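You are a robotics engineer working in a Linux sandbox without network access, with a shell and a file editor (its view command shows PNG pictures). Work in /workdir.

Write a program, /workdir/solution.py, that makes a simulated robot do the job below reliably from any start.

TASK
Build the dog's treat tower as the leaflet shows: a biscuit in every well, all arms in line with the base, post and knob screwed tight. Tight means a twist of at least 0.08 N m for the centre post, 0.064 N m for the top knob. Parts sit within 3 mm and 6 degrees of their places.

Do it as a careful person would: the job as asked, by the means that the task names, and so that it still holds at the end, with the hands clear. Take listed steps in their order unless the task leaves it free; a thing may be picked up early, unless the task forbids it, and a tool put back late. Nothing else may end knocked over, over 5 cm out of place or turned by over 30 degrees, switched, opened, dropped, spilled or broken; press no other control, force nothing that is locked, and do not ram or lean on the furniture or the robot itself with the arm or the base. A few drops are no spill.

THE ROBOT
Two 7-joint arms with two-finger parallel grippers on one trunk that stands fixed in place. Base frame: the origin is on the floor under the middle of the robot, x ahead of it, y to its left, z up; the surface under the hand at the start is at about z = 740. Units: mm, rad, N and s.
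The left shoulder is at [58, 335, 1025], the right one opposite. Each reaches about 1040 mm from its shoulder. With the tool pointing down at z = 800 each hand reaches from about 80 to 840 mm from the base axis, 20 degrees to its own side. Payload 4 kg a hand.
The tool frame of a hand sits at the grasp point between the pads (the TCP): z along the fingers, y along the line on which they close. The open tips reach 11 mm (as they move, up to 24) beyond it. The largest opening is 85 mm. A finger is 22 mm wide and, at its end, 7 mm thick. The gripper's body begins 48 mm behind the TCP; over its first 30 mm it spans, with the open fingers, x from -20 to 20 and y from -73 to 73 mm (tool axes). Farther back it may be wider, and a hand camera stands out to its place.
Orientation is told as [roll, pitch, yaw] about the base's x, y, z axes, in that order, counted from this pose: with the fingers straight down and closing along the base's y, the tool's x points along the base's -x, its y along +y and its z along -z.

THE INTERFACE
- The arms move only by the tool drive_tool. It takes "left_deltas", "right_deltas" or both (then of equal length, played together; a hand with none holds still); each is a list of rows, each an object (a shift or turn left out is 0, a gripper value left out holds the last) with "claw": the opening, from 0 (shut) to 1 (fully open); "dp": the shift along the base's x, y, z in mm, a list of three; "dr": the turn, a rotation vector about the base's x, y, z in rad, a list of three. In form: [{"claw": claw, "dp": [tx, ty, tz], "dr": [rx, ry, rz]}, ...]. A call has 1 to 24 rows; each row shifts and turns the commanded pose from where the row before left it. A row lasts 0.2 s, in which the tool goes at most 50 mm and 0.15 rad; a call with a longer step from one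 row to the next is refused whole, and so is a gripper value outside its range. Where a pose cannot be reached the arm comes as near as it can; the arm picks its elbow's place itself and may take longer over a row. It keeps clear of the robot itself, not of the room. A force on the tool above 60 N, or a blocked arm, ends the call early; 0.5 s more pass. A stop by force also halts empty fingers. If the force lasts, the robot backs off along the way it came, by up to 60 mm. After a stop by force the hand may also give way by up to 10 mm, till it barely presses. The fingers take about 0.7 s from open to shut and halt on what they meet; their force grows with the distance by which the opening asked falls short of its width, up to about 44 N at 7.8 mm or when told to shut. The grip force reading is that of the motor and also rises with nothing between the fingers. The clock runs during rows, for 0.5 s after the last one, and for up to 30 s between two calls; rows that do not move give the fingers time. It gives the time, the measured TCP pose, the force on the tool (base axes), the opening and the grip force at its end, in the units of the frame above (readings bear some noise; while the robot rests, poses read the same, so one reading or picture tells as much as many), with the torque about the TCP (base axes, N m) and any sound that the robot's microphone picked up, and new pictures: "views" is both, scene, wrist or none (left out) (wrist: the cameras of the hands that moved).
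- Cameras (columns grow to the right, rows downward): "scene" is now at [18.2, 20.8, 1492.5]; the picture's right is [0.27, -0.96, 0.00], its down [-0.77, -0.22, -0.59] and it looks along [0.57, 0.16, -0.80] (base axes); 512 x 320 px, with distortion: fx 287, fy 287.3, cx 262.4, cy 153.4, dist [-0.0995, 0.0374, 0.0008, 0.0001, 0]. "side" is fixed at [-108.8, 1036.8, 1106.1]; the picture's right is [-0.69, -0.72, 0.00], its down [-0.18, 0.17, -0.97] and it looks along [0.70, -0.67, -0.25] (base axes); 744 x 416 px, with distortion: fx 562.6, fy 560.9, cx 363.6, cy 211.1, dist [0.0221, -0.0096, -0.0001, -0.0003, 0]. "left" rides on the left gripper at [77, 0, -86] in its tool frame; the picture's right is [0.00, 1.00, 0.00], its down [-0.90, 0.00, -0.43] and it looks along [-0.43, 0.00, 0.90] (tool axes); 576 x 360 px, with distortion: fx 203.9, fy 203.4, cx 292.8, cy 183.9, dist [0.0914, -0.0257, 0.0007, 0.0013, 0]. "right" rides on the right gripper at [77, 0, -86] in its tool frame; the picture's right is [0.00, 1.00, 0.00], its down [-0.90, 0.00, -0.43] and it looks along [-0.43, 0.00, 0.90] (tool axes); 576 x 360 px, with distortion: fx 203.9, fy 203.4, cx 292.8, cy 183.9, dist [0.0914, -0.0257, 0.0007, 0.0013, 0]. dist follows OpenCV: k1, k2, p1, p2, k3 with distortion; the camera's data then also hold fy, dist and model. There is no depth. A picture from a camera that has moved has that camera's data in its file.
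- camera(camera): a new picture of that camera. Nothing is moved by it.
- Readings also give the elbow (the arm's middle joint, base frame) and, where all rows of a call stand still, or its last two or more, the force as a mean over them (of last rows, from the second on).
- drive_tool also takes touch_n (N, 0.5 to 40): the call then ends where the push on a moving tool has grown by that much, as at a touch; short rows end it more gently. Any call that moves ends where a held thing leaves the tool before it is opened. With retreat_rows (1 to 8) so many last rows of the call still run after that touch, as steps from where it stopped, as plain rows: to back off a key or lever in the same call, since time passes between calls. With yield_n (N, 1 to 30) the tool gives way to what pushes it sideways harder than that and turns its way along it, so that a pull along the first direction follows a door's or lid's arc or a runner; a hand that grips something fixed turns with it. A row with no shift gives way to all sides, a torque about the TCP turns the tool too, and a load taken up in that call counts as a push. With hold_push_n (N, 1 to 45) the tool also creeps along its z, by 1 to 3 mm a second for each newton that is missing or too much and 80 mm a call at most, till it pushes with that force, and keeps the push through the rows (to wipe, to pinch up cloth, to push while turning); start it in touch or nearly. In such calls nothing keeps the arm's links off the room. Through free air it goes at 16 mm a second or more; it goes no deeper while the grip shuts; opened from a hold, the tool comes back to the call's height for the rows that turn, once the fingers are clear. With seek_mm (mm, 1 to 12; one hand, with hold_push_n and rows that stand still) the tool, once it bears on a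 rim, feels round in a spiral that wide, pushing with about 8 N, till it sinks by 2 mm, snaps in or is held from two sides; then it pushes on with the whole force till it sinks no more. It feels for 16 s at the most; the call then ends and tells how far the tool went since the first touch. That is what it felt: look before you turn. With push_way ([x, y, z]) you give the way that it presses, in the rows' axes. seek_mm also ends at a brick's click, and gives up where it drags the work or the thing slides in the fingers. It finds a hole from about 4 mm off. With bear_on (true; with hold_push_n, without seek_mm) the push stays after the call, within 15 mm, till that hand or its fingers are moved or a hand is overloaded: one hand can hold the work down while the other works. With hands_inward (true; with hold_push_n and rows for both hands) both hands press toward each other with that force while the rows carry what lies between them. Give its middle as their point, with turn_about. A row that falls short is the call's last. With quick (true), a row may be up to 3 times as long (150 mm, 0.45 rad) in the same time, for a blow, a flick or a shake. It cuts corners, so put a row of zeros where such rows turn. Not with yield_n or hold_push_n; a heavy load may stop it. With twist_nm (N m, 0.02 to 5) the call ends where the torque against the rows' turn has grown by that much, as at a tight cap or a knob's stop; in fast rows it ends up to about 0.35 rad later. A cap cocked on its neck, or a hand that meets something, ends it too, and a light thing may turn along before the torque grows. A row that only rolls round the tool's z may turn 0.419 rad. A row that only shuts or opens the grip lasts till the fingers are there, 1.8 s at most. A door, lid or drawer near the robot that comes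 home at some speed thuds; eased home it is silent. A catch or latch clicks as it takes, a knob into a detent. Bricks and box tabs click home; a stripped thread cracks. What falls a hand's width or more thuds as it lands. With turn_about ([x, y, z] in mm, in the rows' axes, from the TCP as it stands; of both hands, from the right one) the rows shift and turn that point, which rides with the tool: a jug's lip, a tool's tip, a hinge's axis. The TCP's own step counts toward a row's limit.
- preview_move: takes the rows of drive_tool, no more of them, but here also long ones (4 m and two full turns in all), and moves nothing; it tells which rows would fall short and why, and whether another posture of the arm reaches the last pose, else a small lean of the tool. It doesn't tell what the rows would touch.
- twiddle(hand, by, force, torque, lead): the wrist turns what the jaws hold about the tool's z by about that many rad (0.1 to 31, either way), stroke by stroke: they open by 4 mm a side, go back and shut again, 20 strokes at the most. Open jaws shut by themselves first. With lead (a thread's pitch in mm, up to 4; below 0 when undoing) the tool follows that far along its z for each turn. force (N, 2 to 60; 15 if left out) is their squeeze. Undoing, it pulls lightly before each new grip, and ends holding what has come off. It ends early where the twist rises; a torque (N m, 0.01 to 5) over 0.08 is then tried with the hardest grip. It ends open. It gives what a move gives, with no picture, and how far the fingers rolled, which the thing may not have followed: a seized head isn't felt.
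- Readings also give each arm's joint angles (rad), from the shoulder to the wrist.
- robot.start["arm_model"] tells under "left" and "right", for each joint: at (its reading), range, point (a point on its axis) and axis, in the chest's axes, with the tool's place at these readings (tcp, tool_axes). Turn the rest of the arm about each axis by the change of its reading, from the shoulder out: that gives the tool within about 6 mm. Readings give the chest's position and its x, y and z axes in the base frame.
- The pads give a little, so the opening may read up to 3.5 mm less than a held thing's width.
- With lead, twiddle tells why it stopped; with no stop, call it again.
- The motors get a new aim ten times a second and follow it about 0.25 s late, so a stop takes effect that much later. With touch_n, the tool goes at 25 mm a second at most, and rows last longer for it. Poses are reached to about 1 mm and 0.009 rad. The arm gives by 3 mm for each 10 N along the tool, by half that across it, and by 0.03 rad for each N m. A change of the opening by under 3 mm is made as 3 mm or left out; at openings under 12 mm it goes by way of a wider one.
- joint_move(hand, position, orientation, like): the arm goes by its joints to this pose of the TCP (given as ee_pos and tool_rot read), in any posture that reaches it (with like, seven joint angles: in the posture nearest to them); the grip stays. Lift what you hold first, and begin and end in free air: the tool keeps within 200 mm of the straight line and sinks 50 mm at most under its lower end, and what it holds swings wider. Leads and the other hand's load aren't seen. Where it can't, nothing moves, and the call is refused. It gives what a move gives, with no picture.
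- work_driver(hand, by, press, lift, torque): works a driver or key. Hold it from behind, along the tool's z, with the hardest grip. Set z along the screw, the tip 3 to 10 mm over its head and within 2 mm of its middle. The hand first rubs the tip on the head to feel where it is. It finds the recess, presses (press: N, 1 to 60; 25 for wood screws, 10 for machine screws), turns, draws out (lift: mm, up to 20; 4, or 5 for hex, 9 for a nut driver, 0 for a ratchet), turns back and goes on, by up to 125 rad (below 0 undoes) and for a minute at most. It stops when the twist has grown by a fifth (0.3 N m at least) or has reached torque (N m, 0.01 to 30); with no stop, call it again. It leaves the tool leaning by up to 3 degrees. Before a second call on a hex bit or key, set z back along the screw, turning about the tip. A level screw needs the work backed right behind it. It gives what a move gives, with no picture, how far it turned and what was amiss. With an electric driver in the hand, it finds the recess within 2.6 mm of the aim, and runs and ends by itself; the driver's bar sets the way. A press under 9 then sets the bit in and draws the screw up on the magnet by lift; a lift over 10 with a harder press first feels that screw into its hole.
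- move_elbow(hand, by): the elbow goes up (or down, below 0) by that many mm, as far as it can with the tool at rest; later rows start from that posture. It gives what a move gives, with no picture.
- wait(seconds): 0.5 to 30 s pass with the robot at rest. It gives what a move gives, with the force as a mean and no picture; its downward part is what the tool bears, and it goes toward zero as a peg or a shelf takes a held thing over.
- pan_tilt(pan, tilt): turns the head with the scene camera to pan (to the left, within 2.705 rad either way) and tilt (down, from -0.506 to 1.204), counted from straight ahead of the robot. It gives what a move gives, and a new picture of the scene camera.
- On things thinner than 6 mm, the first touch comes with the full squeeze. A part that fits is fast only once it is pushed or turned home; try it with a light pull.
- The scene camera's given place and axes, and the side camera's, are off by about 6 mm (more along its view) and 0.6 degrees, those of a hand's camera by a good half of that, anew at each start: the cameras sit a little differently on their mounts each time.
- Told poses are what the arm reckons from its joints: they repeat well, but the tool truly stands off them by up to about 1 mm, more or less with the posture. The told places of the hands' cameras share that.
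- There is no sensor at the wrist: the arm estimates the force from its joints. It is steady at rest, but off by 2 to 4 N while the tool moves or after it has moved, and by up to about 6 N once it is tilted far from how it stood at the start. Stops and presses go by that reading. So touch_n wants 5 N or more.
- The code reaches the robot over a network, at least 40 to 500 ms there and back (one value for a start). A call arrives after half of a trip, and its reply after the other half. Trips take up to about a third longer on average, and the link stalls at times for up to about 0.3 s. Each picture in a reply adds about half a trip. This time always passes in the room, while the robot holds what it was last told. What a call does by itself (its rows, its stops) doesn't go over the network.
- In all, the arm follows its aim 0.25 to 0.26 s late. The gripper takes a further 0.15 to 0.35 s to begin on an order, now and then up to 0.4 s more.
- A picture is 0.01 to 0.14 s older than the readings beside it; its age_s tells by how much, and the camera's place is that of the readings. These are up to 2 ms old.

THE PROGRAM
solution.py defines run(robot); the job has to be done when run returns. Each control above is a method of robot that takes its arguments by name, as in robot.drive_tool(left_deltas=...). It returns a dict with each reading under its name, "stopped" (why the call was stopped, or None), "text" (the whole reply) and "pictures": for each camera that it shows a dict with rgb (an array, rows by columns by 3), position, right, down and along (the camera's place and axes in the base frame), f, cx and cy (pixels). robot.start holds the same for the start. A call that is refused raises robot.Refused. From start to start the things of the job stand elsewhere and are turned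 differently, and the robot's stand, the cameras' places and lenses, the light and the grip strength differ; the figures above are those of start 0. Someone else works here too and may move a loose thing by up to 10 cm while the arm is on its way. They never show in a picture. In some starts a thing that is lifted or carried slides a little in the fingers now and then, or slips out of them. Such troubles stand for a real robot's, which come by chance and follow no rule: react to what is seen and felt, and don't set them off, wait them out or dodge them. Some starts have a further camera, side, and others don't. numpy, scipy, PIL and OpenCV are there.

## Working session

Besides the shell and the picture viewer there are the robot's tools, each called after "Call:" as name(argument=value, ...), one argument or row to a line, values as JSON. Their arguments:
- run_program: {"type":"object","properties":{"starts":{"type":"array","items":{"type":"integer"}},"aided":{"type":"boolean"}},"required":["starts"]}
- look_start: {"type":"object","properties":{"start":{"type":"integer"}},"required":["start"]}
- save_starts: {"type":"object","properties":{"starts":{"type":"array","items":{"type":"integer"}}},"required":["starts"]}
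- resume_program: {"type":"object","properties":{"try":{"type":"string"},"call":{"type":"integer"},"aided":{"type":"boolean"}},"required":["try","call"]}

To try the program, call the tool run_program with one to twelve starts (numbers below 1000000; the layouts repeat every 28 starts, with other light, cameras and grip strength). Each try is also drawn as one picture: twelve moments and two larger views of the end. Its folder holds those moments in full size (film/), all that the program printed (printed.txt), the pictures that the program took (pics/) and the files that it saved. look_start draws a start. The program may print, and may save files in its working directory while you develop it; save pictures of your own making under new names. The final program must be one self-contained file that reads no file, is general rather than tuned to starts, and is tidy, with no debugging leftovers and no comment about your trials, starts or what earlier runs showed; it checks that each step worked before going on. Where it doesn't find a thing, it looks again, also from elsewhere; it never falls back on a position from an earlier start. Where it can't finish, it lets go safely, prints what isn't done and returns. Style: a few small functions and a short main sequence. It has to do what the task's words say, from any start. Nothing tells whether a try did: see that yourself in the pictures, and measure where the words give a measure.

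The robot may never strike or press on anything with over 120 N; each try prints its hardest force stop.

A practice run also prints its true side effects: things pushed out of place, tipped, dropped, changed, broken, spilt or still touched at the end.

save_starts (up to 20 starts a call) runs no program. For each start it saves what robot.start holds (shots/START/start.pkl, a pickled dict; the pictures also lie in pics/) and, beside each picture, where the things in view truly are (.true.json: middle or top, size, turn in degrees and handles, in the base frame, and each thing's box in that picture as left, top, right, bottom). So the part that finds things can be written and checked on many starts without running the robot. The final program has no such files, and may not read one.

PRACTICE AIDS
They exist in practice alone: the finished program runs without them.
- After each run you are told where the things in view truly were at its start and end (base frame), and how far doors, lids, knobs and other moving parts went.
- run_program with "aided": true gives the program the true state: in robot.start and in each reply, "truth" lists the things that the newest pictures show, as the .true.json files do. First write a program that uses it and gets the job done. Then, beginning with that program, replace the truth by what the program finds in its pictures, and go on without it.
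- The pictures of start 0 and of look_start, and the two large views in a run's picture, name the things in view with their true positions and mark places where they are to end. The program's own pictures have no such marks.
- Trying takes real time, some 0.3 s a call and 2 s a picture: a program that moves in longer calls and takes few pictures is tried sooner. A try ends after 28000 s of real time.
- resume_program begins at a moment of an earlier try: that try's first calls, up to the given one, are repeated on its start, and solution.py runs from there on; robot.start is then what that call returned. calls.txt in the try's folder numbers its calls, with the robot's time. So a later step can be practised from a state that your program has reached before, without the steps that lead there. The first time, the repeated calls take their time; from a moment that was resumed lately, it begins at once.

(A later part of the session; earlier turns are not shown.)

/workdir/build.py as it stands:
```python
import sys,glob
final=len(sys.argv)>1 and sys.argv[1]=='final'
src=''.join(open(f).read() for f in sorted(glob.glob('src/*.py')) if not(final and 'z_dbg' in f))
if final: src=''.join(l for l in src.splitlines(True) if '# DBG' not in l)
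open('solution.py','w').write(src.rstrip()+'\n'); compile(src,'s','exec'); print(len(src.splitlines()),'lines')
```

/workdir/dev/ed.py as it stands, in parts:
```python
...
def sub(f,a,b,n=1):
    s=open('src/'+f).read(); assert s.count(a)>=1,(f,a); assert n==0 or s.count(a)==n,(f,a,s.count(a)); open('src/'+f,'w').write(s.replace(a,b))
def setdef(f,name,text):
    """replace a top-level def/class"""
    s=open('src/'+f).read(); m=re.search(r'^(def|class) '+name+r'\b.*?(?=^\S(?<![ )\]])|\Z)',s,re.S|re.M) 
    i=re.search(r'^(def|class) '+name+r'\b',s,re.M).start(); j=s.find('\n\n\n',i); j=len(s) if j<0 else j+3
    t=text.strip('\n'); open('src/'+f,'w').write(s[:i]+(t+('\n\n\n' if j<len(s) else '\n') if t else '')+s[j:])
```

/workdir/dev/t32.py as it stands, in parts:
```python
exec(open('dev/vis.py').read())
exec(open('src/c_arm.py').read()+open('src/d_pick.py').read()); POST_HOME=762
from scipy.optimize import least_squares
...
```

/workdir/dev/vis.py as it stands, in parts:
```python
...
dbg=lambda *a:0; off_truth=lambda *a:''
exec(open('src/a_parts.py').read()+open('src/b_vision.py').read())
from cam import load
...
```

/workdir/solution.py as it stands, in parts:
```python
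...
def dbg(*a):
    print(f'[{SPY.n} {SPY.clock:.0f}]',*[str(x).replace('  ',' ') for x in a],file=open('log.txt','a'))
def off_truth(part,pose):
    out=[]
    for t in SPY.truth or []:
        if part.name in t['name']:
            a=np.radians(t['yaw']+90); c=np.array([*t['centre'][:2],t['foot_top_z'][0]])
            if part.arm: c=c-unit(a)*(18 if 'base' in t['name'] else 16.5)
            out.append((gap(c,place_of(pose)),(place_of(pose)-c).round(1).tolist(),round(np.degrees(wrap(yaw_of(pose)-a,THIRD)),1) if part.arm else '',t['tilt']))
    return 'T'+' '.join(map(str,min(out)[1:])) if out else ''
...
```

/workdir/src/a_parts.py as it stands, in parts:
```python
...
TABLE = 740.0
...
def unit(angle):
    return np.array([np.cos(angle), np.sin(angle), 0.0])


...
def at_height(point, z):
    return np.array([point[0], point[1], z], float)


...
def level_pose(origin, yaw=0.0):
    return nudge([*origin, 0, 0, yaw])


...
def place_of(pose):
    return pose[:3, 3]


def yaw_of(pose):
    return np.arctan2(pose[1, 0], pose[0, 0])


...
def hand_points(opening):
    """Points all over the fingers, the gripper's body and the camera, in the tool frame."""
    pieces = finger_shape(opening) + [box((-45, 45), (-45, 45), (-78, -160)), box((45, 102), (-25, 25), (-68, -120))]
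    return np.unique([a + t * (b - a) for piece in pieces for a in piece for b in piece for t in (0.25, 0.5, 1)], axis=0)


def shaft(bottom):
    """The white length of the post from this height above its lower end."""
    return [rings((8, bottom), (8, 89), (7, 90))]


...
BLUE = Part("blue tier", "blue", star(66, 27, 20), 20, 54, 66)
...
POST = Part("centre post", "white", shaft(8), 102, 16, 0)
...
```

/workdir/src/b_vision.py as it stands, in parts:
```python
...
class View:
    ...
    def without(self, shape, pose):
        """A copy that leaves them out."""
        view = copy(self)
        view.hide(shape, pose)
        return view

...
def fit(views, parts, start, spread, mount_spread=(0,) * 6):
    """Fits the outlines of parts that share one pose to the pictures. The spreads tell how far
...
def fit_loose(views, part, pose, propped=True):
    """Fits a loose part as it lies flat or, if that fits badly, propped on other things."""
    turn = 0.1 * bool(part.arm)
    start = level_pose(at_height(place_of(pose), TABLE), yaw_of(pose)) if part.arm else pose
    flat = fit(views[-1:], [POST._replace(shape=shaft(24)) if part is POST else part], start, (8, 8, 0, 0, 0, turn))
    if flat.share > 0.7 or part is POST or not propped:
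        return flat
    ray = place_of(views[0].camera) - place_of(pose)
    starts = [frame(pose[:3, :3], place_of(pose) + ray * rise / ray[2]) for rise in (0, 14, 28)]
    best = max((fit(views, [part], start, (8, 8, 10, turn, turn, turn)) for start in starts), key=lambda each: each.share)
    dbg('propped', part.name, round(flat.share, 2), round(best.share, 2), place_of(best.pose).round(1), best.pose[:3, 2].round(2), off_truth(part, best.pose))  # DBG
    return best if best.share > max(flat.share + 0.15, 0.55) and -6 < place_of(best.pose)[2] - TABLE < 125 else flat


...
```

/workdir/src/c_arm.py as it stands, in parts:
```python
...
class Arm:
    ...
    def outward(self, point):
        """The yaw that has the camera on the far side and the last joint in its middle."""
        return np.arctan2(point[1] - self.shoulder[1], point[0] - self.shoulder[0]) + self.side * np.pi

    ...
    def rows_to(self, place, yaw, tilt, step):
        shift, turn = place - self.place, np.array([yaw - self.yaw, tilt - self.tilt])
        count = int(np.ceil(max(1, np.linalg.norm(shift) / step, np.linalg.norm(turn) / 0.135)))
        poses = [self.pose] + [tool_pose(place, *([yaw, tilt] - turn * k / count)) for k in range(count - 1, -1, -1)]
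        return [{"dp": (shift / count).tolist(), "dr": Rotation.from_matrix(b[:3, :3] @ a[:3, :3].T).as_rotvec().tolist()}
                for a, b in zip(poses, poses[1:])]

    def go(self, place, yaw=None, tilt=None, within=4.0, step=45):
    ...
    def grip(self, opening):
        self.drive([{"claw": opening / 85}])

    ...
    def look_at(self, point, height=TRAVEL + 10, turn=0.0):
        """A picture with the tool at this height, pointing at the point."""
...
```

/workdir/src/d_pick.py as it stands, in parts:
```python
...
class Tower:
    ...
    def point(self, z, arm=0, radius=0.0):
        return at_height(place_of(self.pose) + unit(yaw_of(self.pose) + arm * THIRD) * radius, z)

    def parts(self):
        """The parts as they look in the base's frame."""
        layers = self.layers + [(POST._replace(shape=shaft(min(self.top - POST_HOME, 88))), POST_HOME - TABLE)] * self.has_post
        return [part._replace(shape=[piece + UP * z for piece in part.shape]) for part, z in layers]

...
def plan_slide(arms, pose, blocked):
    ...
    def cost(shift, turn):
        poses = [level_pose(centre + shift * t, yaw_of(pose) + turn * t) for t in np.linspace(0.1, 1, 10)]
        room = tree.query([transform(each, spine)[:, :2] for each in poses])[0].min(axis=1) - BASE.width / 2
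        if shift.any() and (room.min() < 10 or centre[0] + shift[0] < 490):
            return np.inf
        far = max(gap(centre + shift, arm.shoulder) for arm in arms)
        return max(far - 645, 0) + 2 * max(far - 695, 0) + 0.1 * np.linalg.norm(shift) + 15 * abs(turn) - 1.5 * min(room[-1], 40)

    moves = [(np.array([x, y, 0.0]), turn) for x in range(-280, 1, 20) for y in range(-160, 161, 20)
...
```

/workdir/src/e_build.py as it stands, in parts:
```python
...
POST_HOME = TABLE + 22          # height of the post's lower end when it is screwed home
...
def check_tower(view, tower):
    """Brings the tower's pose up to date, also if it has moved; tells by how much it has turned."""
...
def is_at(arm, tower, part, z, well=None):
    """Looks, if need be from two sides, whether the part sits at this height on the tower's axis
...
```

```bash
cd /workdir && cat src/e_build.py src/f_main.py src/z_dbg.py
```

```text
# ---------------------------------------------------------------- building

POST_HOME = TABLE + 22          # height of the post's lower end when it is screwed home
POST_TIP = POST_HOME + POST.height
CATCH = 3.0                     # a threaded part sinks by this much when it has found its place

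# Shifts that feel round a spot in two rings.
SPIRAL = [(0, 0)] + [unit(angle)[:2] * 1.5 * ring for ring in (1, 2) for angle in np.linspace(0, 2 * np.pi, 6 * ring, False)]

# A threaded part, the heights of its underside where its thread begins and ends, the angle
# by which it is run down, and the TCP's height above its underside for screwing.
Thread = namedtuple("Thread", "part entry home angle grip")
POST_THREAD = Thread(POST, TABLE + BASE.height, POST_HOME, 8 * np.pi + 0.3, 72)
KNOB_THREAD = Thread(KNOB, POST_TIP, POST_TIP - 12, 12 * np.pi - 0.1, 27)


def place_for(arm, point, yaw, tilt):
    """Where the TCP goes to have the load's origin at the point."""
    return point - transform(tool_pose(np.zeros(3), yaw, tilt), place_of(arm.hold))


def levelling_tilt(arm):
    return np.arctan2(arm.hold[0, 2], -arm.hold[2, 2])


def check_load(arm, view):
    """Sees how the load sits in the fingers now, and hides it in the picture."""
    spread = (4, 1, 2, 0.004, 0.06, 0.02) if arm.load.arm else (2, 0.7, 2, 0, 0.03, 0)
    found = fit([view], [arm.load], view.tool @ arm.hold, spread)
    dbg('load', arm.load.name, round(found.share, 2), fit.last[0][[0, 1, 2, 3, 4, 5, 12]].round(2), off_truth(arm.load, found.pose))  # DBG
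    if found.share > 0.35:
        arm.hold = np.linalg.inv(view.tool) @ found.pose
    view.hide(arm.load.shape, view.tool @ arm.hold)


def check_tower(view, tower):
    """Brings the tower's pose up to date, also if it has moved; tells by how much it has turned."""
    top, z = next((part, z) for part, z in reversed(tower.layers) if part.arm)
    guesses = [tower.pose] + [pose for _, pose in search(view, top, place_of(tower.pose), 240, TABLE + z)[:1]]
    found = max((fit([view], tower.parts(), level_pose(at_height(place_of(pose), TABLE), yaw_of(pose)), FLAT)
                 for pose in guesses), key=lambda each: each.points)
    turn = wrap(yaw_of(found.pose) - yaw_of(tower.pose), THIRD)
    dbg('tower', found.points, (place_of(found.pose) - place_of(tower.pose)).round(1)[:2], round(turn, 3), off_truth(BASE, found.pose))  # DBG
    if found.points < 35:
        raise Failed("the tower is not to be seen")
    tower.pose = level_pose(place_of(found.pose), yaw_of(tower.pose) + turn)
    return turn


def bring(arm, tower, yaw):
    """Carries the load up to the tower and looks at both."""
    tilt = levelling_tilt(arm)
    place = at_height(place_for(arm, tower.point(0), yaw, tilt) + unit(yaw) * (45 + 100 * min(tilt, 0.4)), TRAVEL)
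    arm.travel(arm.within_reach(place, yaw, tilt), yaw, tilt)
    view = arm.look()
    check_load(arm, view)
    check_tower(view, tower)


def hover(arm, point, yaw, within=0.6):
    """Holds the load level, with its origin at the point and turned to yaw."""
    tilt = levelling_tilt(arm)
    yaw -= yaw_of(tool_pose(np.zeros(3), 0, tilt) @ arm.hold)
    place = place_for(arm, point, yaw, tilt)
    move = arm.travel if gap(place, arm.place) > 20 else arm.go
    move(place, yaw, tilt, within)


def sight_post(arm, tower, yaw):
    """Looks through the load's hole at the post's shoulder. Returns where that is."""
    shoulder = tower.point(POST_HOME + 90)
    ray = transform(tool_pose(np.zeros(3), yaw, levelling_tilt(arm)), place_of(arm.hold) - MOUNT)
    hover(arm, shoulder + ray * 55 / ray[2], yaw, within=1.5)
    view = arm.look()
    check_load(arm, view)
    hole = [view.silhouette([rings((8, z))], view.tool @ arm.hold) for z in (0, arm.load.height)]
    view.free = np.maximum(view.free, hole[0] * hole[1])
    found = fit([view], [SHOULDER], level_pose(shoulder), (2, 2, 0, 0, 0, 0))
    dbg('sight', round(found.share, 2), found.points, fit.last[0][[0, 1, 12]].round(2), off_truth(POST, found.pose))  # DBG
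    return place_of(found.pose) if found.share > 0.5 else shoulder


def load_height(arm):
    return place_of(arm.pose @ arm.hold)[2]


def rub(arm):
    """Rubs the load lightly round on what it rests on; tells whether it has dropped."""
    rest = arm.place[2]
    for step in np.diff([(0, 0, 0)] + [(*shift, -2) for shift in SPIRAL], axis=0):
        arm.drive([{"dp": step.tolist()}])
        dbg('rub', (arm.place - [0, 0, rest]).round(1), arm.reading('wrist_force'))  # DBG
        if arm.place[2] < rest - 1.3:
            return True
    return False


def thread_on(arm, part, tower):
    """Lowers a plate or the ring over the post onto the top layer."""
    def heading():
        return arm.nearest_yaw(tower.point(0), yaw_of(tower.pose), THIRD) if part.arm else arm.outward(tower.point(0))

    def goes_down():
        arm.lower(load_height(arm) - tower.top + 2)
        dbg('down', (place_of(arm.pose @ arm.hold) - tower.point(tower.top)).round(1), arm.reading('wrist_force'))  # DBG
        return load_height(arm) < tower.top + 5.5

    bring(arm, tower, heading())
    for _ in range(3):
        hover(arm, sight_post(arm, tower, heading()) + UP * 10, heading())
        dbg('over', (place_of(arm.pose @ arm.hold) - tower.point(0))[:2].round(1))  # DBG
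        if goes_down() or rub(arm) and goes_down():
            arm.release(open_width(part) - 6)
            return
        arm.go(arm.place + UP * (POST_TIP + 8 - load_height(arm)), step=15)
    raise Failed(f"the {part.name} does not go over the post")


def straighten(arm, tower, part):
    """Turns the uppermost plate on the post, which may be this part, into line with the base."""
    def layer(plate, z):
        starts = (level_pose(tower.point(z), yaw_of(tower.pose) + turn) for turn in np.arange(-1, 1.1, 0.2))
        return max((fit([view], [plate], start, (2, 2, 0, 0, 0, 0.1)) for start in starts), key=lambda each: each.points)

    arm.grip(85)
    view = arm.look_at(tower.point(tower.top), tower.top + 170)
    check_tower(view, tower)
    base, found = layer(BASE, TABLE), layer(part, tower.top)
    if found.share < 0.7:
        part = tower.layers[-1][0]
        found = layer(part, tower.top - part.height)
    skew = wrap(yaw_of(found.pose) - yaw_of(base.pose), THIRD)
    dbg('straighten', part.name, round(found.share, 2), base.points, round(skew, 2), off_truth(BASE, base.pose))  # DBG
    if base.points > 35 and found.share > 0.7 and abs(skew) > 0.05:
        tower.pose = level_pose(tower.point(TABLE), yaw_of(base.pose))
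        _, yaw, tilt = plan_grasp(arm, part, found.pose, [])
        close_on(arm, view, part, found.pose, yaw, tilt)
        for turn in np.linspace(0, skew, 2 + int(abs(skew) / 0.15))[1:]:
            hover(arm, tower.point(place_of(found.pose)[2] + 2), yaw - turn)
        arm.release(open_width(part) - 6)


def start_thread(arm, tower, entry):
    """Feels for the place where the load sinks into its thread, which begins at this height."""
    yaw = arm.outward(tower.point(0))
    bring(arm, tower, yaw)
    beside = unit(yaw + np.pi / 2) * 11
    hover(arm, tower.point(entry + 15) + beside, yaw, within=4)
    check_load(arm, arm.look())
    hover(arm, tower.point(entry + 7) + beside, yaw)
    if not arm.lower(16, step=3):
        raise Failed(f"nothing bears the {arm.load.name}")
    rim = load_height(arm)
    dbg('rim', round(rim - entry, 1))  # DBG
    for shift in SPIRAL:
        arm.go(arm.place + UP * (rim + 4 - load_height(arm)))
        hover(arm, tower.point(rim + 4) + [*shift, 0], yaw)
        over = (place_of(arm.pose @ arm.hold) - tower.point(0))[:2].round(1)  # DBG
        arm.lower(12, step=3)
        dbg('feel', over, round(load_height(arm) - rim, 1), arm.reading('wrist_force'))  # DBG
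        if -CATCH - 3 < load_height(arm) - rim < -CATCH + 1.2:
            arm.release(open_width(arm.load))
            return
    raise Failed(f"the {arm.load.name} does not find its thread")


def well_yaw(arm, tower, well):
    """The yaw that has the fingers close across the well's arm."""
    return arm.nearest_yaw(tower.point(0, well, BLUE.arm), yaw_of(tower.pose) + well * THIRD, np.pi)


def fill_well(arm, tower, well):
    """Lowers the biscuit into the well as far as the fingers can go, and lets go."""
    bring(arm, tower, well_yaw(arm, tower, well))
    hover(arm, tower.point(tower.top + 16, well, BLUE.arm), well_yaw(arm, tower, well), within=4)
    check_load(arm, arm.look())
    hover(arm, tower.point(tower.top + 8, well, BLUE.arm), well_yaw(arm, tower, well))
    depth = arm.place[2] - finger_reach(BISCUIT.width) * np.cos(arm.tilt) - 11 * abs(np.sin(arm.tilt)) - tower.top - 1.5
    goal = arm.place[2] - depth
    if arm.lower(depth, step=4) and arm.place[2] > goal + 2.5:
        raise Failed("the biscuit does not enter the well")
    arm.release(BISCUIT.width + 8)


def take_hold(arm, tower, thread, z, turn):
    """Shuts the fingers on the part, whose underside is at z, with the hand turned back by the angle."""
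    axis = tower.point(z + thread.grip)
    start = arm.outward(axis) + turn
    count = int(np.ceil(abs(start - arm.yaw) / 0.4))
    if count > 2:
        arm.drive([{"dr": [0, 0, (start - arm.yaw) / count]}] * count)
    arm.go(axis, start, 0, within=0.8)
    arm.grip(0)
    if not -5 < arm.reading("grip_width") - thread.part.width < 3:
        raise Failed(f"the fingers have not got the {thread.part.name}")


def is_tight(arm, tower, thread):
    """Turns the part on in small steps. It is tight if the whole tower turns along or the pads
    slip on the post, either of which takes more than the twist that is asked."""
    check_tower(arm.look(), tower)
    take_hold(arm, tower, thread, thread.home, 0.3)
    check_tower(arm.look(), tower)
    followed = 0.0
    for _ in range(8):
        arm.drive([{"dr": [0, 0, -0.04]}] * 2)
        followed -= check_tower(arm.look(), tower)
        if followed > 0.025:
            break
    twist = arm.reading("wrist_torque")[2]
    arm.grip(thread.part.width + 15)
    twist -= arm.reading("wrist_torque")[2]
    dbg('short', _, round(twist, 2), round(followed, 3))  # DBG
    return followed > 0.025 or thread.part is POST and twist > 0.1


def screw_tight(arm, tower, thread, strokes):
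    """Runs the part down with the strokes that are left, and tightens it."""
    lead = (thread.entry - CATCH - thread.home) / thread.angle
    arm.grip(open_width(thread.part))
    arm.travel(tower.point(thread.entry + thread.grip + 52), arm.outward(tower.point(0)) + ROLL * bool(strokes), 0)
    check_tower(arm.look(), tower)
    while strokes:
        take_hold(arm, tower, thread, thread.home + sum(strokes) * lead, strokes[0] / 2)
        count = int(np.ceil(strokes[0] / 0.4))
        step = strokes.pop(0) / count
        arm.drive([{"dp": [0, 0, -2.5]}] + [{"dr": [0, 0, -step], "dp": [0, 0, -lead * step]}] * count)
        arm.grip(thread.part.width + 15)
    if not any(is_tight(arm, tower, thread) for _ in range(5)):
        raise Failed(f"the {thread.part.name} does not come tight")


def is_at(arm, tower, part, z, well=None):
    """Looks, if need be from two sides, whether the part sits at this height on the tower's axis
    or in the given well. The axis is looked at from aside, which shows the lower layers too."""
    def goal():
        return level_pose(tower.point(z) if well is None else tower.point(z, well, BLUE.arm), yaw_of(tower.pose))

    arm.grip(85)
    for turn in (0, 0.9 * arm.side):
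        aside = unit(arm.outward(tower.point(0)) + turn - arm.side * np.pi / 2) * 1.5 * (tower.top - TABLE) * (well is None)
        view = arm.look_at(at_height(place_of(goal()) + aside, tower.top), tower.top + 170, turn)
        check_tower(view.without(part.shape, goal()) if part.arm else view, tower)
        found = fit([view], [POST._replace(shape=shaft(12)) if part is POST else part], goal(), (5, 5, 0, 0, 0, 0.1 * bool(part.arm)))
        miss = np.linalg.inv(goal()) @ found.pose
        dbg('seen', part.name, round(found.share, 2), (place_of(found.pose) - place_of(goal())).round(1)[:2], round(np.degrees(yaw_of(miss)), 1), off_truth(part, found.pose))  # DBG
        if found.share > 0.5 and np.linalg.norm(place_of(miss)) < (3 if well is None else 8.5) and abs(yaw_of(miss)) < 0.09:
            return True
    return False


# ---------------------------------------------------------------- the job

class Job:
    def __init__(self, robot):
        readings = dict(robot.start)
        self.left, self.right = self.arms = [Arm(robot, name, readings) for name in ("left", "right")]
        self.troubles = (Failed, robot.Refused)
        self.tower, self.hints, self.busy = Tower(), {}, self.right

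    def attempt(self, arm, what, step, tries=6):
        """Runs the step with the other arm parked, again after a trouble, until it tells that it is done."""
        if self.busy is not arm:
            self.busy.park()
            self.busy = arm
        dbg('=====', what)  # DBG
        for _ in range(tries):
            try:
                if step() is not False:
                    return
            except self.troubles as trouble:
                print(f"{what}: {trouble}")
                dbg('TROUBLE', trouble)  # DBG
                if not arm.load:
                    arm.grip(min(85, arm.reading("grip_width") + 15))
                arm.rise()
        raise Failed(what)

    def add(self, arm, part, put, z, well=None, least_tilt=0.0):
        """Takes such a part and puts it on, until it is seen in its place."""
        tried = False

        def step():
            nonlocal tried
            if tried and not arm.load:
                self.hints[part.name] = arm.place
                if part.arm:
                    straighten(arm, self.tower, part)
                if is_at(arm, self.tower, part, z, well):
                    return True
            tried = True
            if not arm.load:
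                take(arm, part, self.tower, self.hints, least_tilt)
            put()
            return is_at(arm, self.tower, part, z, well)

        self.attempt(arm, f"putting on the {part.name}", step)

    def set_up(self):
        self.attempt(self.left, "setting up the base", lambda: set_up_base(self.arms, self.tower))
        self.attempt(self.right, "measuring the base", lambda: calibrate(self.right, self.tower))

    def screw_on(self, thread):
        arm, tower, part = self.right, self.tower, thread.part
        tilt = arm.least_tilt(tower.point(TRAVEL), arm.outward(tower.point(0)))
        self.add(arm, part, lambda: start_thread(arm, tower, thread.entry), thread.entry - CATCH, least_tilt=tilt)
        tower.has_post = True
        nearer = min(self.arms, key=lambda each: gap(each.shoulder, tower.point(0)))
        strokes = list(np.diff([*np.arange(0, thread.angle, 2 * ROLL), thread.angle]))
        self.attempt(nearer, f"tightening the {part.name}", lambda: screw_tight(nearer, tower, thread, strokes), 3)

    def stack(self, arm, part):
        self.add(arm, part, lambda: thread_on(arm, part, self.tower), self.tower.top)
        self.tower.layers.append((part, self.tower.top - TABLE))

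    def fill(self, well):
        arm, tower = self.right, self.tower
        tilt = arm.least_tilt(tower.point(tower.top + 50, well, BLUE.arm), well_yaw(arm, tower, well))
        self.add(arm, BISCUIT, lambda: fill_well(arm, tower, well), tower.top - 15, well, tilt)

    def leave(self):
        """Takes the working hand away, empty."""
        try:
            if self.busy.load:
                put_back(self.busy)
            self.busy.park()
        except self.troubles as trouble:
            print(f"taking the hand away: {trouble}")


def run(robot):
    job = Job(robot)
    try:
        job.set_up()
        job.screw_on(POST_THREAD)
        for tier in (BLUE, YELLOW, RED):
            job.stack(job.left, tier)
            for well in range(3):
                if SKIP: break  # DBG
                job.fill(well)
        job.stack(job.right, COVER)
        job.stack(job.right, RING)
        job.screw_on(KNOB_THREAD)
        print("The tower is built.")
    except job.troubles as trouble:
        print(f"Not done: {trouble}, and the steps after it.")
    job.leave()
    job.busy.look_at(job.tower.point(800), 1000); dbg('END', SPY.truth)  # DBG

SKIP=False
class Spy:
    def __init__(s, robot): s.r=robot; s.truth=None; s.clock=0; s.n=0
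    def __getattr__(s,k):
        a=getattr(s.r,k)
        if not callable(a) or k=='Refused': return a
        def f(**kw):
            r=a(**kw); s.n+=1
            if r.get('truth') is not None and r.get('pictures'): s.truth=r['truth']
            if r.get('truth') and r.get('pictures'):
                odd=[(t['name'],t['centre'],t['tilt']) for t in r['truth'] if t['tilt']>3 or t['centre'][2]<740]
                if odd: dbg('ODD',odd)
            if 'thud' in r.get('text','') or 'crack' in r.get('text',''): dbg('SOUND',[l for l in r['text'].splitlines() if 'thud' in l or 'crack' in l])
            if 'clock' in r: s.clock=r['clock']
            return r
        return f
DROPS={} and {'blue tier':(1,.03),'yellow tier':(1,.03),'red tier':(1,.03),'green cover':(1,.06),'biscuit':(1,.01),'spacer ring':(1,.04),'top knob':(1,.05)}
def maybe_drop(arm,rows,options):
    """test hook: the program itself opens the hand in mid carry"""
    if not arm.load or options or 'claw' in rows[0] or DROPS.get(arm.load.name,(0,0))[0]<1: return rows
    n,p=DROPS[arm.load.name]
    for i,row in enumerate(rows):
        if np.linalg.norm(row.get('dp',[0]))>14 and SPY.rng.random()<p:
            DROPS[arm.load.name]=n-1,p
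            r=arm.robot.drive_tool(**{arm.name+'_deltas':rows[:i]+[{**row,'claw':1}]+rows[i+1:i+3]})
            dbg('TESTDROP',arm.load.name,r[arm.name+'_ee_pos'])
            return [{'claw':0.1}]
    return rows
def dbg(*a):
    print(f'[{SPY.n} {SPY.clock:.0f}]',*[str(x).replace('  ',' ') for x in a],file=open('log.txt','a'))
def off_truth(part,pose):
    out=[]
    for t in SPY.truth or []:
        if part.name in t['name']:
            a=np.radians(t['yaw']+90); c=np.array([*t['centre'][:2],t['foot_top_z'][0]])
            if part.arm: c=c-unit(a)*(18 if 'base' in t['name'] else 16.5)
            out.append((gap(c,place_of(pose)),(place_of(pose)-c).round(1).tolist(),round(np.degrees(wrap(yaw_of(pose)-a,THIRD)),1) if part.arm else '',t['tilt']))
    return 'T'+' '.join(map(str,min(out)[1:])) if out else ''
np.set_printoptions(suppress=True,linewidth=200)
main_run=run
def run(robot):
    global SPY
    SPY=Spy(robot); SPY.rng=np.random.default_rng(int(abs(sum(robot.start['left_ee_pos']))*10)); main_run(SPY)
```

```bash
cd /workdir && cat dev/rep.py && python3 dev/rep.py 024 | cut -c1-260 | head -120; ls runs | tail -15; ls runs/024_start12
```

```text
import sys,glob,re,ast,numpy as np
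def rep(d):
    L=open(d+'/log.txt').read().splitlines(); out=[d.split('/')[-1]]
    end=[l for l in L if '] END ' in l]
    if end and 'None' not in end[-1][-6:]:
        T=ast.literal_eval(end[-1].split(' END ')[1]); post=[t for t in T if 'post' in t['name']]; b=[t for t in T if 'base' in t['name']]
        if b:
            a=np.radians(b[0]['yaw']+90); u=lambda a:np.array([np.cos(a),np.sin(a)]); c=np.array(b[0]['centre'][:2])-18*u(a)
            if post and post[0]['centre'][2]>805: c=(c+np.array(post[0]['centre'][:2]))/2
            e=[min(np.linalg.norm(np.array(t['centre'][:2])-c-66*u(a+k*2*np.pi/3)) for k in range(3)) for t in T if 'bisc' in t['name']]
            y=[(t['yaw']-b[0]['yaw']+60)%120-60 for t in T if t['size'][0]>100 and 'base' not in t['name']]
            out+=['bisc',np.round(e,1).tolist(),'yaw',y]
    print(*out)
    print('   rubs',[len(re.findall('] rub',s)) for s in '\n'.join(L).split('=====') if 'sight' in s],'sights',sum('] sight' in l for l in L),'feels',sum('] feel' in l for l in L),'short',[' '.join(l.split()[-2:]) for l in L if '] short' in l])
    seen=set()
    for l in L:
        if re.search('TESTDROP|TROUBLE|SOUND|] stop|ODD',l):
            k=l.split(']',1)[1]
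            if k not in seen and len(seen)<int(N): print('   ',l[:170])
            seen.add(k)
N=8
for d in sorted(sum([glob.glob(f'runs/{a}*') for a in sys.argv[1:]],[])): rep(d)
024_start12 bisc [1.6, 1.9, 1.8, 2.4, 1.2, 1.2, 2.2, 1.1, 1.1] yaw [0.0, 0.0, 1.0, 1.0]
   rubs [0, 0, 0, 0, 0] sights 5 feels 2 short ['0.32 0.047', '0.36 0.027']
024_start14 bisc [1.5, 2.3, 2.3, 1.8, 1.8, 1.1, 0.6, 1.6, 1.5] yaw [1.0, 1.0, 0.0, 0.0]
   rubs [0, 1, 0, 0, 0] sights 5 feels 3 short ['0.19 0.032', '0.44 0.033']
024_start18 bisc [0.6, 0.6, 0.4, 1.1, 0.4, 1.0, 1.6, 0.6, 1.1] yaw [-1.0, 0.0, 0.0, 0.0]
   rubs [0, 0, 5, 0, 0] sights 5 feels 2 short ['0.23 0.054', '0.33 0.035']
    [343 480] ODD [('red tier', [577.0, 94.0, 897.0], 8)]
024_start29 bisc [0.3, 1.1, 0.3, 0.9, 1.4, 1.2, 1.4, 0.9, 0.9] yaw [0.0, 0.0, 0.0, 1.0]
   rubs [0, 0, 0, 2, 0] sights 5 feels 2 short ['0.12 0.042', '0.37 0.087']
    [139 244] stop stopped in row 3 (left hand): the held thing left the tool; the commanded pose is now the  [675.3 479.7 919.9] [ 0.8 -0.3 -3.1] 32.0
    [139 244] LOST [675. 480. 920.] stopped in row 3 (left hand): the held thing left the tool; the commanded pose is now the measured one 
    [139 244] TROUBLE the blue tier has left the fingers
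024_start30 bisc [2.5, 2.1, 2.1, 0.2, 2.0, 1.8, 1.0, 1.8, 1.7] yaw [1.0, 1.0, 1.0, 1.0]
   rubs [0, 0, 0, 0, 0] sights 5 feels 2 short ['0.17 0.001', '0.42 0.054']
    [17 38] TROUBLE the pictures of the base do not agree
    [169 327] stop stopped in row 3 (left hand): the held thing left the tool; the commanded pose is now the  [629.4 469.6 920.1] [-0.9 -1.2 -1.9] 0.0
    [169 327] LOST [629. 470. 920.] stopped in row 3 (left hand): the held thing left the tool; the commanded pose is now the measured one 
    [169 327] TROUBLE the blue tier has left the fingers
    [498 868] SOUND ['heard: thud']
    [498 870] stop stopped in row 3 (right hand): the held thing left the tool; the commanded pose is now the [ 756.9 -233.6 921.7] [-0.2 -0.2 2. ] 43.3
    [498 870] LOST [ 757. -234. 922.] stopped in row 3 (right hand): the held thing left the tool; the commanded pose is now the measured one  allow a turn about the tool's z
    [498 870] TROUBLE the green cover has left the fingers
024_start31 bisc [0.6, 0.7, 1.8, 1.5, 0.8, 1.5, 1.8, 0.6, 1.5] yaw [0.0, 1.0, 1.0, 2.0]
   rubs [0, 0, 0, 2, 0] sights 5 feels 2 short ['-0.01 0.078', '0.38 0.061']
024_start32 bisc [1.8, 1.8, 1.5, 1.3, 1.0, 2.2, 0.1, 0.5, 1.3] yaw [0.0, 1.0, 1.0, 1.0]
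   rubs [0, 0, 0, 0, 0] sights 5 feels 2 short ['0.07 0.054', '0.5 0.06']
    [18 37] TROUBLE the pictures of the base do not agree
024_start33 bisc [0.6, 1.8, 2.6, 2.2, 2.2, 1.3, 1.7, 1.2, 2.6] yaw [0.0, 1.0, 1.0, 1.0]
   rubs [0, 0, 0, 0, 0] sights 5 feels 2 short ['0.18 0.026', '0.48 0.047']
    [356 500] TROUBLE the fingers met something above the biscuit
024_start34 bisc [0.9, 0.9, 1.7, 1.3, 1.2, 2.2, 2.4, 1.4, 1.1] yaw [0.0, 0.0, 1.0, 1.0]
   rubs [0, 0, 4, 0, 0] sights 5 feels 2 short ['0.31 0.041', '0.48 0.029']
    [467 755] TROUBLE the spacer ring is not where it was
024_start35 bisc [0.7, 0.5, 1.8, 2.1, 1.8, 2.4, 1.0, 2.1, 2.9] yaw [0.0, 0.0, 0.0, 0.0]
   rubs [0, 0, 0, 3, 0] sights 5 feels 2 short ['0.07 0.061', '0.5 0.05']
024_start40 bisc [2.4, 2.7, 1.8, 1.8, 2.2, 3.2, 2.9, 1.0, 2.3] yaw [1.0, 1.0, 2.0, 2.0]
   rubs [0, 0, 0, 2, 0] sights 5 feels 2 short ['0.26 0.051', '0.34 0.086']
024_start46 bisc [2.0, 1.1, 1.8, 2.0, 3.4, 1.0, 0.4, 1.7, 2.0] yaw [1.0, 1.0, 1.0, 1.0]
   rubs [0, 0, 0, 6, 0] sights 5 feels 2 short ['0.23 0.026', '0.43 0.064']
    [316 457] TROUBLE the biscuit is not where it was
023_start25
023_start26
023_start27
024_start12
024_start14
024_start18
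024_start29
024_start30
024_start31
024_start32
024_start33
024_start34
024_start35
024_start40
024_start46
calls.txt
film
film.png
log.txt
pics
printed.txt
solution.py
```

```bash
cd /workdir && python3 build.py final && (python3 -m pyflakes solution.py 2>&1 | head; awk 'length>120{print FILENAME": "FNR": "length}' solution.py; grep -n -i "dbg\|truth\|SKIP\|SPY\|\.last\|\.log" solution.py; python3 - <<'E'
import ast,re
s=open('solution.py').read(); t=ast.parse(s)
names=[n.name for n in ast.walk(t) if isinstance(n,(ast.FunctionDef,ast.ClassDef))]+[x.id for n in t.body if isinstance(n,ast.Assign) for tt in n.targets for x in ast.walk(tt) if isinstance(x,ast.Name)]
for n in names:
    if len(re.findall(r'\b'+n+r'\b',s))<2: print('unused',n)
for n in ast.walk(t):
    if isinstance(n,ast.FunctionDef) and n.end_lineno-n.lineno>22: print('long',n.name,n.end_lineno-n.lineno)
E
); cat runs/024_start30/printed.txt
```

```text
1047 lines
python3.13: No module named pyflakes
solution.py: 111: 121
solution.py: 339: 122
solution.py: 438: 122
solution.py: 518: 127
solution.py: 688: 129
solution.py: 723: 125
solution.py: 832: 121
solution.py: 945: 124
solution.py: 948: 134
solution.py: 950: 124
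170:        tones = np.log(colours) - 0.8 * np.log(colours).mean(axis=1, keepdims=True)
long edges 23
long fit 31
setting up the base: the pictures of the base do not agree
putting on the blue tier: the blue tier has left the fingers
putting on the green cover: the green cover has left the fingers
The tower is built.
```

```bash
cd /workdir && cat dev/ed.py && python3 - <<'E'
exec(open('dev/ed.py').read())
sub('src/a_parts.py','''    return np.unique([a + t * (b - a) for piece in pieces for a in piece for b in piece for t in (0.25, 0.5, 1)], axis=0)
''','''    points = [a + t * (b - a) for piece in pieces for a in piece for b in piece for t in (0.25, 0.5, 1)]
    return np.unique(points, axis=0)
''')
sub('src/b_vision.py','''    best = max((fit(views, [part], start, (8, 8, 10, turn, turn, turn)) for start in starts), key=lambda each: each.share)
''','''    fits = [fit(views, [part], start, (8, 8, 10, turn, turn, turn)) for start in starts]
    best = max(fits, key=lambda each: each.share)
''')
sub('src/c_arm.py','''        return [{"dp": (shift / count).tolist(), "dr": Rotation.from_matrix(b[:3, :3] @ a[:3, :3].T).as_rotvec().tolist()}
                for a, b in zip(poses, poses[1:])]
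''','''        turns = [Rotation.from_matrix(b[:3, :3] @ a[:3, :3].T) for a, b in zip(poses, poses[1:])]
        return [{"dp": (shift / count).tolist(), "dr": each.as_rotvec().tolist()} for each in turns]
''')
sub('src/d_pick.py','''        layers = self.layers + [(POST._replace(shape=shaft(min(self.top - POST_HOME, 88))), POST_HOME - TABLE)] * self.has_post
''','''        bare_post = POST._replace(shape=shaft(min(self.top - POST_HOME, 88)))
        layers = self.layers + [(bare_post, POST_HOME - TABLE)] * self.has_post
''')
sub('src/d_pick.py','''        return max(far - 645, 0) + 2 * max(far - 695, 0) + 0.1 * np.linalg.norm(shift) + 15 * abs(turn) - 1.5 * min(room[-1], 40)
''','''        effort = 0.1 * np.linalg.norm(shift) + 15 * abs(turn)
        return max(far - 645, 0) + 2 * max(far - 695, 0) + effort - 1.5 * min(room[-1], 40)
''')
sub('src/e_build.py','''SPIRAL = [(0, 0)] + [unit(angle)[:2] * 1.5 * ring for ring in (1, 2) for angle in np.linspace(0, 2 * np.pi, 6 * ring, False)]
''','''SPIRAL = [(0, 0)] + [unit(k * np.pi / (3 * ring))[:2] * 1.5 * ring for ring in (1, 2) for k in range(6 * ring)]
''')
sub('src/e_build.py','''        starts = (level_pose(tower.point(z), yaw_of(tower.pose) + turn) for turn in np.arange(-1, 1.1, 0.2))
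        return max((fit([view], [plate], start, (2, 2, 0, 0, 0, 0.1)) for start in starts), key=lambda each: each.points)
''','''        starts = (level_pose(tower.point(z), yaw_of(tower.pose) + turn) for turn in np.arange(-1, 1.1, 0.2))
        fits = (fit([view], [plate], start, (2, 2, 0, 0, 0, 0.1)) for start in starts)
        return max(fits, key=lambda each: each.points)
''')
setdef('src/e_build.py','is_at','''def is_at(arm, tower, part, z, well=None):
    """Looks, if need be from two sides, whether the part sits at this height on the tower's axis
    or in the given well. The axis is looked at from aside, which shows the lower layers too."""
    def goal():
        return level_pose(tower.point(z) if well is None else tower.point(z, well, BLUE.arm), yaw_of(tower.pose))

    aside, tolerance = (1.5 * (tower.top - TABLE), 3) if well is None else (0, 8.5)
    visible = POST._replace(shape=shaft(12)) if part is POST else part
    arm.grip(85)
    for turn in (0, 0.9 * arm.side):
        aim = place_of(goal()) + unit(arm.outward(tower.point(0)) + turn - arm.side * np.pi / 2) * aside
        view = arm.look_at(at_height(aim, tower.top), tower.top + 170, turn)
        check_tower(view.without(part.shape, goal()) if part.arm else view, tower)
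        found = fit([view], [visible], goal(), (5, 5, 0, 0, 0, 0.1 * bool(part.arm)))
        miss = np.linalg.inv(goal()) @ found.pose
        dbg('seen', part.name, round(found.share, 2), (place_of(found.pose) - place_of(goal())).round(1)[:2], round(np.degrees(yaw_of(miss)), 1), off_truth(part, found.pose))  # DBG
        if found.share > 0.5 and np.linalg.norm(place_of(miss)) < tolerance and abs(yaw_of(miss)) < 0.09:
            return True
    return False
''')
E
python3 build.py final && awk 'length>120{print FILENAME": "FNR": "length}' solution.py; tail -c 1500 src/e_build.py; sed -n 1,12p src/f_main.py
```

```text
import re
def sub(f,a,b,n=1):
    s=open('src/'+f).read(); assert s.count(a)>=1,(f,a); assert n==0 or s.count(a)==n,(f,a,s.count(a)); open('src/'+f,'w').write(s.replace(a,b))
def setdef(f,name,text):
    """replace a top-level def/class"""
    s=open('src/'+f).read(); m=re.search(r'^(def|class) '+name+r'\b.*?(?=^\S(?<![ )\]])|\Z)',s,re.S|re.M) 
    i=re.search(r'^(def|class) '+name+r'\b',s,re.M).start(); j=s.find('\n\n\n',i); j=len(s) if j<0 else j+3
    t=text.strip('\n'); open('src/'+f,'w').write(s[:i]+(t+('\n\n\n' if j<len(s) else '\n') if t else '')+s[j:])
1047 lines
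solution.py: 111: 121
solution.py: 339: 122
solution.py: 438: 122
solution.py: 518: 127
solution.py: 688: 129
solution.py: 723: 125
solution.py: 832: 121
solution.py: 945: 124
solution.py: 948: 134
solution.py: 950: 124
+ [{"dr": [0, 0, -step], "dp": [0, 0, -lead * step]}] * count)
        arm.grip(thread.part.width + 15)
    if not any(is_tight(arm, tower, thread) for _ in range(5)):
        raise Failed(f"the {thread.part.name} does not come tight")


def is_at(arm, tower, part, z, well=None):
    """Looks, if need be from two sides, whether the part sits at this height on the tower's axis
    or in the given well. The axis is looked at from aside, which shows the lower layers too."""
    def goal():
        return level_pose(tower.point(z) if well is None else tower.point(z, well, BLUE.arm), yaw_of(tower.pose))

    arm.grip(85)
    for turn in (0, 0.9 * arm.side):
        aside = unit(arm.outward(tower.point(0)) + turn - arm.side * np.pi / 2) * 1.5 * (tower.top - TABLE) * (well is None)
        view = arm.look_at(at_height(place_of(goal()) + aside, tower.top), tower.top + 170, turn)
        check_tower(view.without(part.shape, goal()) if part.arm else view, tower)
        found = fit([view], [POST._replace(shape=shaft(12)) if part is POST else part], goal(), (5, 5, 0, 0, 0, 0.1 * bool(part.arm)))
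        miss = np.linalg.inv(goal()) @ found.pose
        dbg('seen', part.name, round(found.share, 2), (place_of(found.pose) - place_of(goal())).round(1)[:2], round(np.degrees(yaw_of(miss)), 1), off_truth(part, found.pose))  # DBG
        if found.share > 0.5 and np.linalg.norm(place_of(miss)) < (3 if well is None else 8.5) and abs(yaw_of(miss)) < 0.09:
            return True
    return False


# ---------------------------------------------------------------- the job

class Job:
    def __init__(self, robot):
        readings = dict(robot.start)
        self.left, self.right = self.arms = [Arm(robot, name, readings) for name in ("left", "right")]
        self.troubles = (Failed, robot.Refused)
        self.tower, self.hints, self.busy = Tower(), {}, self.right

    def attempt(self, arm, what, step, tries=6):Traceback (most recent call last):
  File "<stdin>", line 2, in <module>
  File "<string>", line 3, in sub
FileNotFoundError: [Errno 2] No such file or directory: 'src/src/a_parts.py'
```

```bash
cd /workdir && python3 - <<'E'
exec(open('dev/ed.py').read())
sub('a_parts.py','''    return np.unique([a + t * (b - a) for piece in pieces for a in piece for b in piece for t in (0.25, 0.5, 1)], axis=0)
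''','''    points = [a + t * (b - a) for piece in pieces for a in piece for b in piece for t in (0.25, 0.5, 1)]
    return np.unique(points, axis=0)
''')
sub('b_vision.py','''    best = max((fit(views, [part], start, (8, 8, 10, turn, turn, turn)) for start in starts), key=lambda each: each.share)
''','''    fits = [fit(views, [part], start, (8, 8, 10, turn, turn, turn)) for start in starts]
    best = max(fits, key=lambda each: each.share)
''')
sub('c_arm.py','''        return [{"dp": (shift / count).tolist(), "dr": Rotation.from_matrix(b[:3, :3] @ a[:3, :3].T).as_rotvec().tolist()}
                for a, b in zip(poses, poses[1:])]
''','''        turns = [Rotation.from_matrix(b[:3, :3] @ a[:3, :3].T) for a, b in zip(poses, poses[1:])]
        return [{"dp": (shift / count).tolist(), "dr": each.as_rotvec().tolist()} for each in turns]
''')
sub('d_pick.py','''        layers = self.layers + [(POST._replace(shape=shaft(min(self.top - POST_HOME, 88))), POST_HOME - TABLE)] * self.has_post
''','''        bare_post = POST._replace(shape=shaft(min(self.top - POST_HOME, 88)))
        layers = self.layers + [(bare_post, POST_HOME - TABLE)] * self.has_post
''')
sub('d_pick.py','''        return max(far - 645, 0) + 2 * max(far - 695, 0) + 0.1 * np.linalg.norm(shift) + 15 * abs(turn) - 1.5 * min(room[-1], 40)
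''','''        effort = 0.1 * np.linalg.norm(shift) + 15 * abs(turn)
        return max(far - 645, 0) + 2 * max(far - 695, 0) + effort - 1.5 * min(room[-1], 40)
''')
sub('e_build.py','''SPIRAL = [(0, 0)] + [unit(angle)[:2] * 1.5 * ring for ring in (1, 2) for angle in np.linspace(0, 2 * np.pi, 6 * ring, False)]
''','''SPIRAL = [(0, 0)] + [unit(k * np.pi / (3 * ring))[:2] * 1.5 * ring for ring in (1, 2) for k in range(6 * ring)]
''')
sub('e_build.py','''        starts = (level_pose(tower.point(z), yaw_of(tower.pose) + turn) for turn in np.arange(-1, 1.1, 0.2))
        return max((fit([view], [plate], start, (2, 2, 0, 0, 0, 0.1)) for start in starts), key=lambda each: each.points)
''','''        starts = (level_pose(tower.point(z), yaw_of(tower.pose) + turn) for turn in np.arange(-1, 1.1, 0.2))
        fits = (fit([view], [plate], start, (2, 2, 0, 0, 0, 0.1)) for start in starts)
        return max(fits, key=lambda each: each.points)
''')
setdef('e_build.py','is_at','''def is_at(arm, tower, part, z, well=None):
    """Looks, if need be from two sides, whether the part sits at this height on the tower's axis
    or in the given well. The axis is looked at from aside, which shows the lower layers too."""
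    def goal():
        return level_pose(tower.point(z) if well is None else tower.point(z, well, BLUE.arm), yaw_of(tower.pose))

    aside, tolerance = (1.5 * (tower.top - TABLE), 3) if well is None else (0, 8.5)
    visible = POST._replace(shape=shaft(12)) if part is POST else part
    arm.grip(85)
    for turn in (0, 0.9 * arm.side):
        aim = place_of(goal()) + unit(arm.outward(tower.point(0)) + turn - arm.side * np.pi / 2) * aside
        view = arm.look_at(at_height(aim, tower.top), tower.top + 170, turn)
        check_tower(view.without(part.shape, goal()) if part.arm else view, tower)
        found = fit([view], [visible], goal(), (5, 5, 0, 0, 0, 0.1 * bool(part.arm)))
        miss = np.linalg.inv(goal()) @ found.pose
        dbg('seen', part.name, round(found.share, 2), (place_of(found.pose) - place_of(goal())).round(1)[:2], round(np.degrees(yaw_of(miss)), 1), off_truth(part, found.pose))  # DBG
        if found.share > 0.5 and np.linalg.norm(place_of(miss)) < tolerance and abs(yaw_of(miss)) < 0.09:
            return True
    return False
''')
E
python3 build.py final && awk 'length>120{print FILENAME": "FNR": "length}' solution.py; grep -n -B4 -A3 "the job$" solution.py; cp -r src v/src_024b
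```

```text
1054 lines
958-            return True
959-    return False
960-
961-
962:# ---------------------------------------------------------------- the job
963-
964-class Job:
965-    def __init__(self, robot):
```

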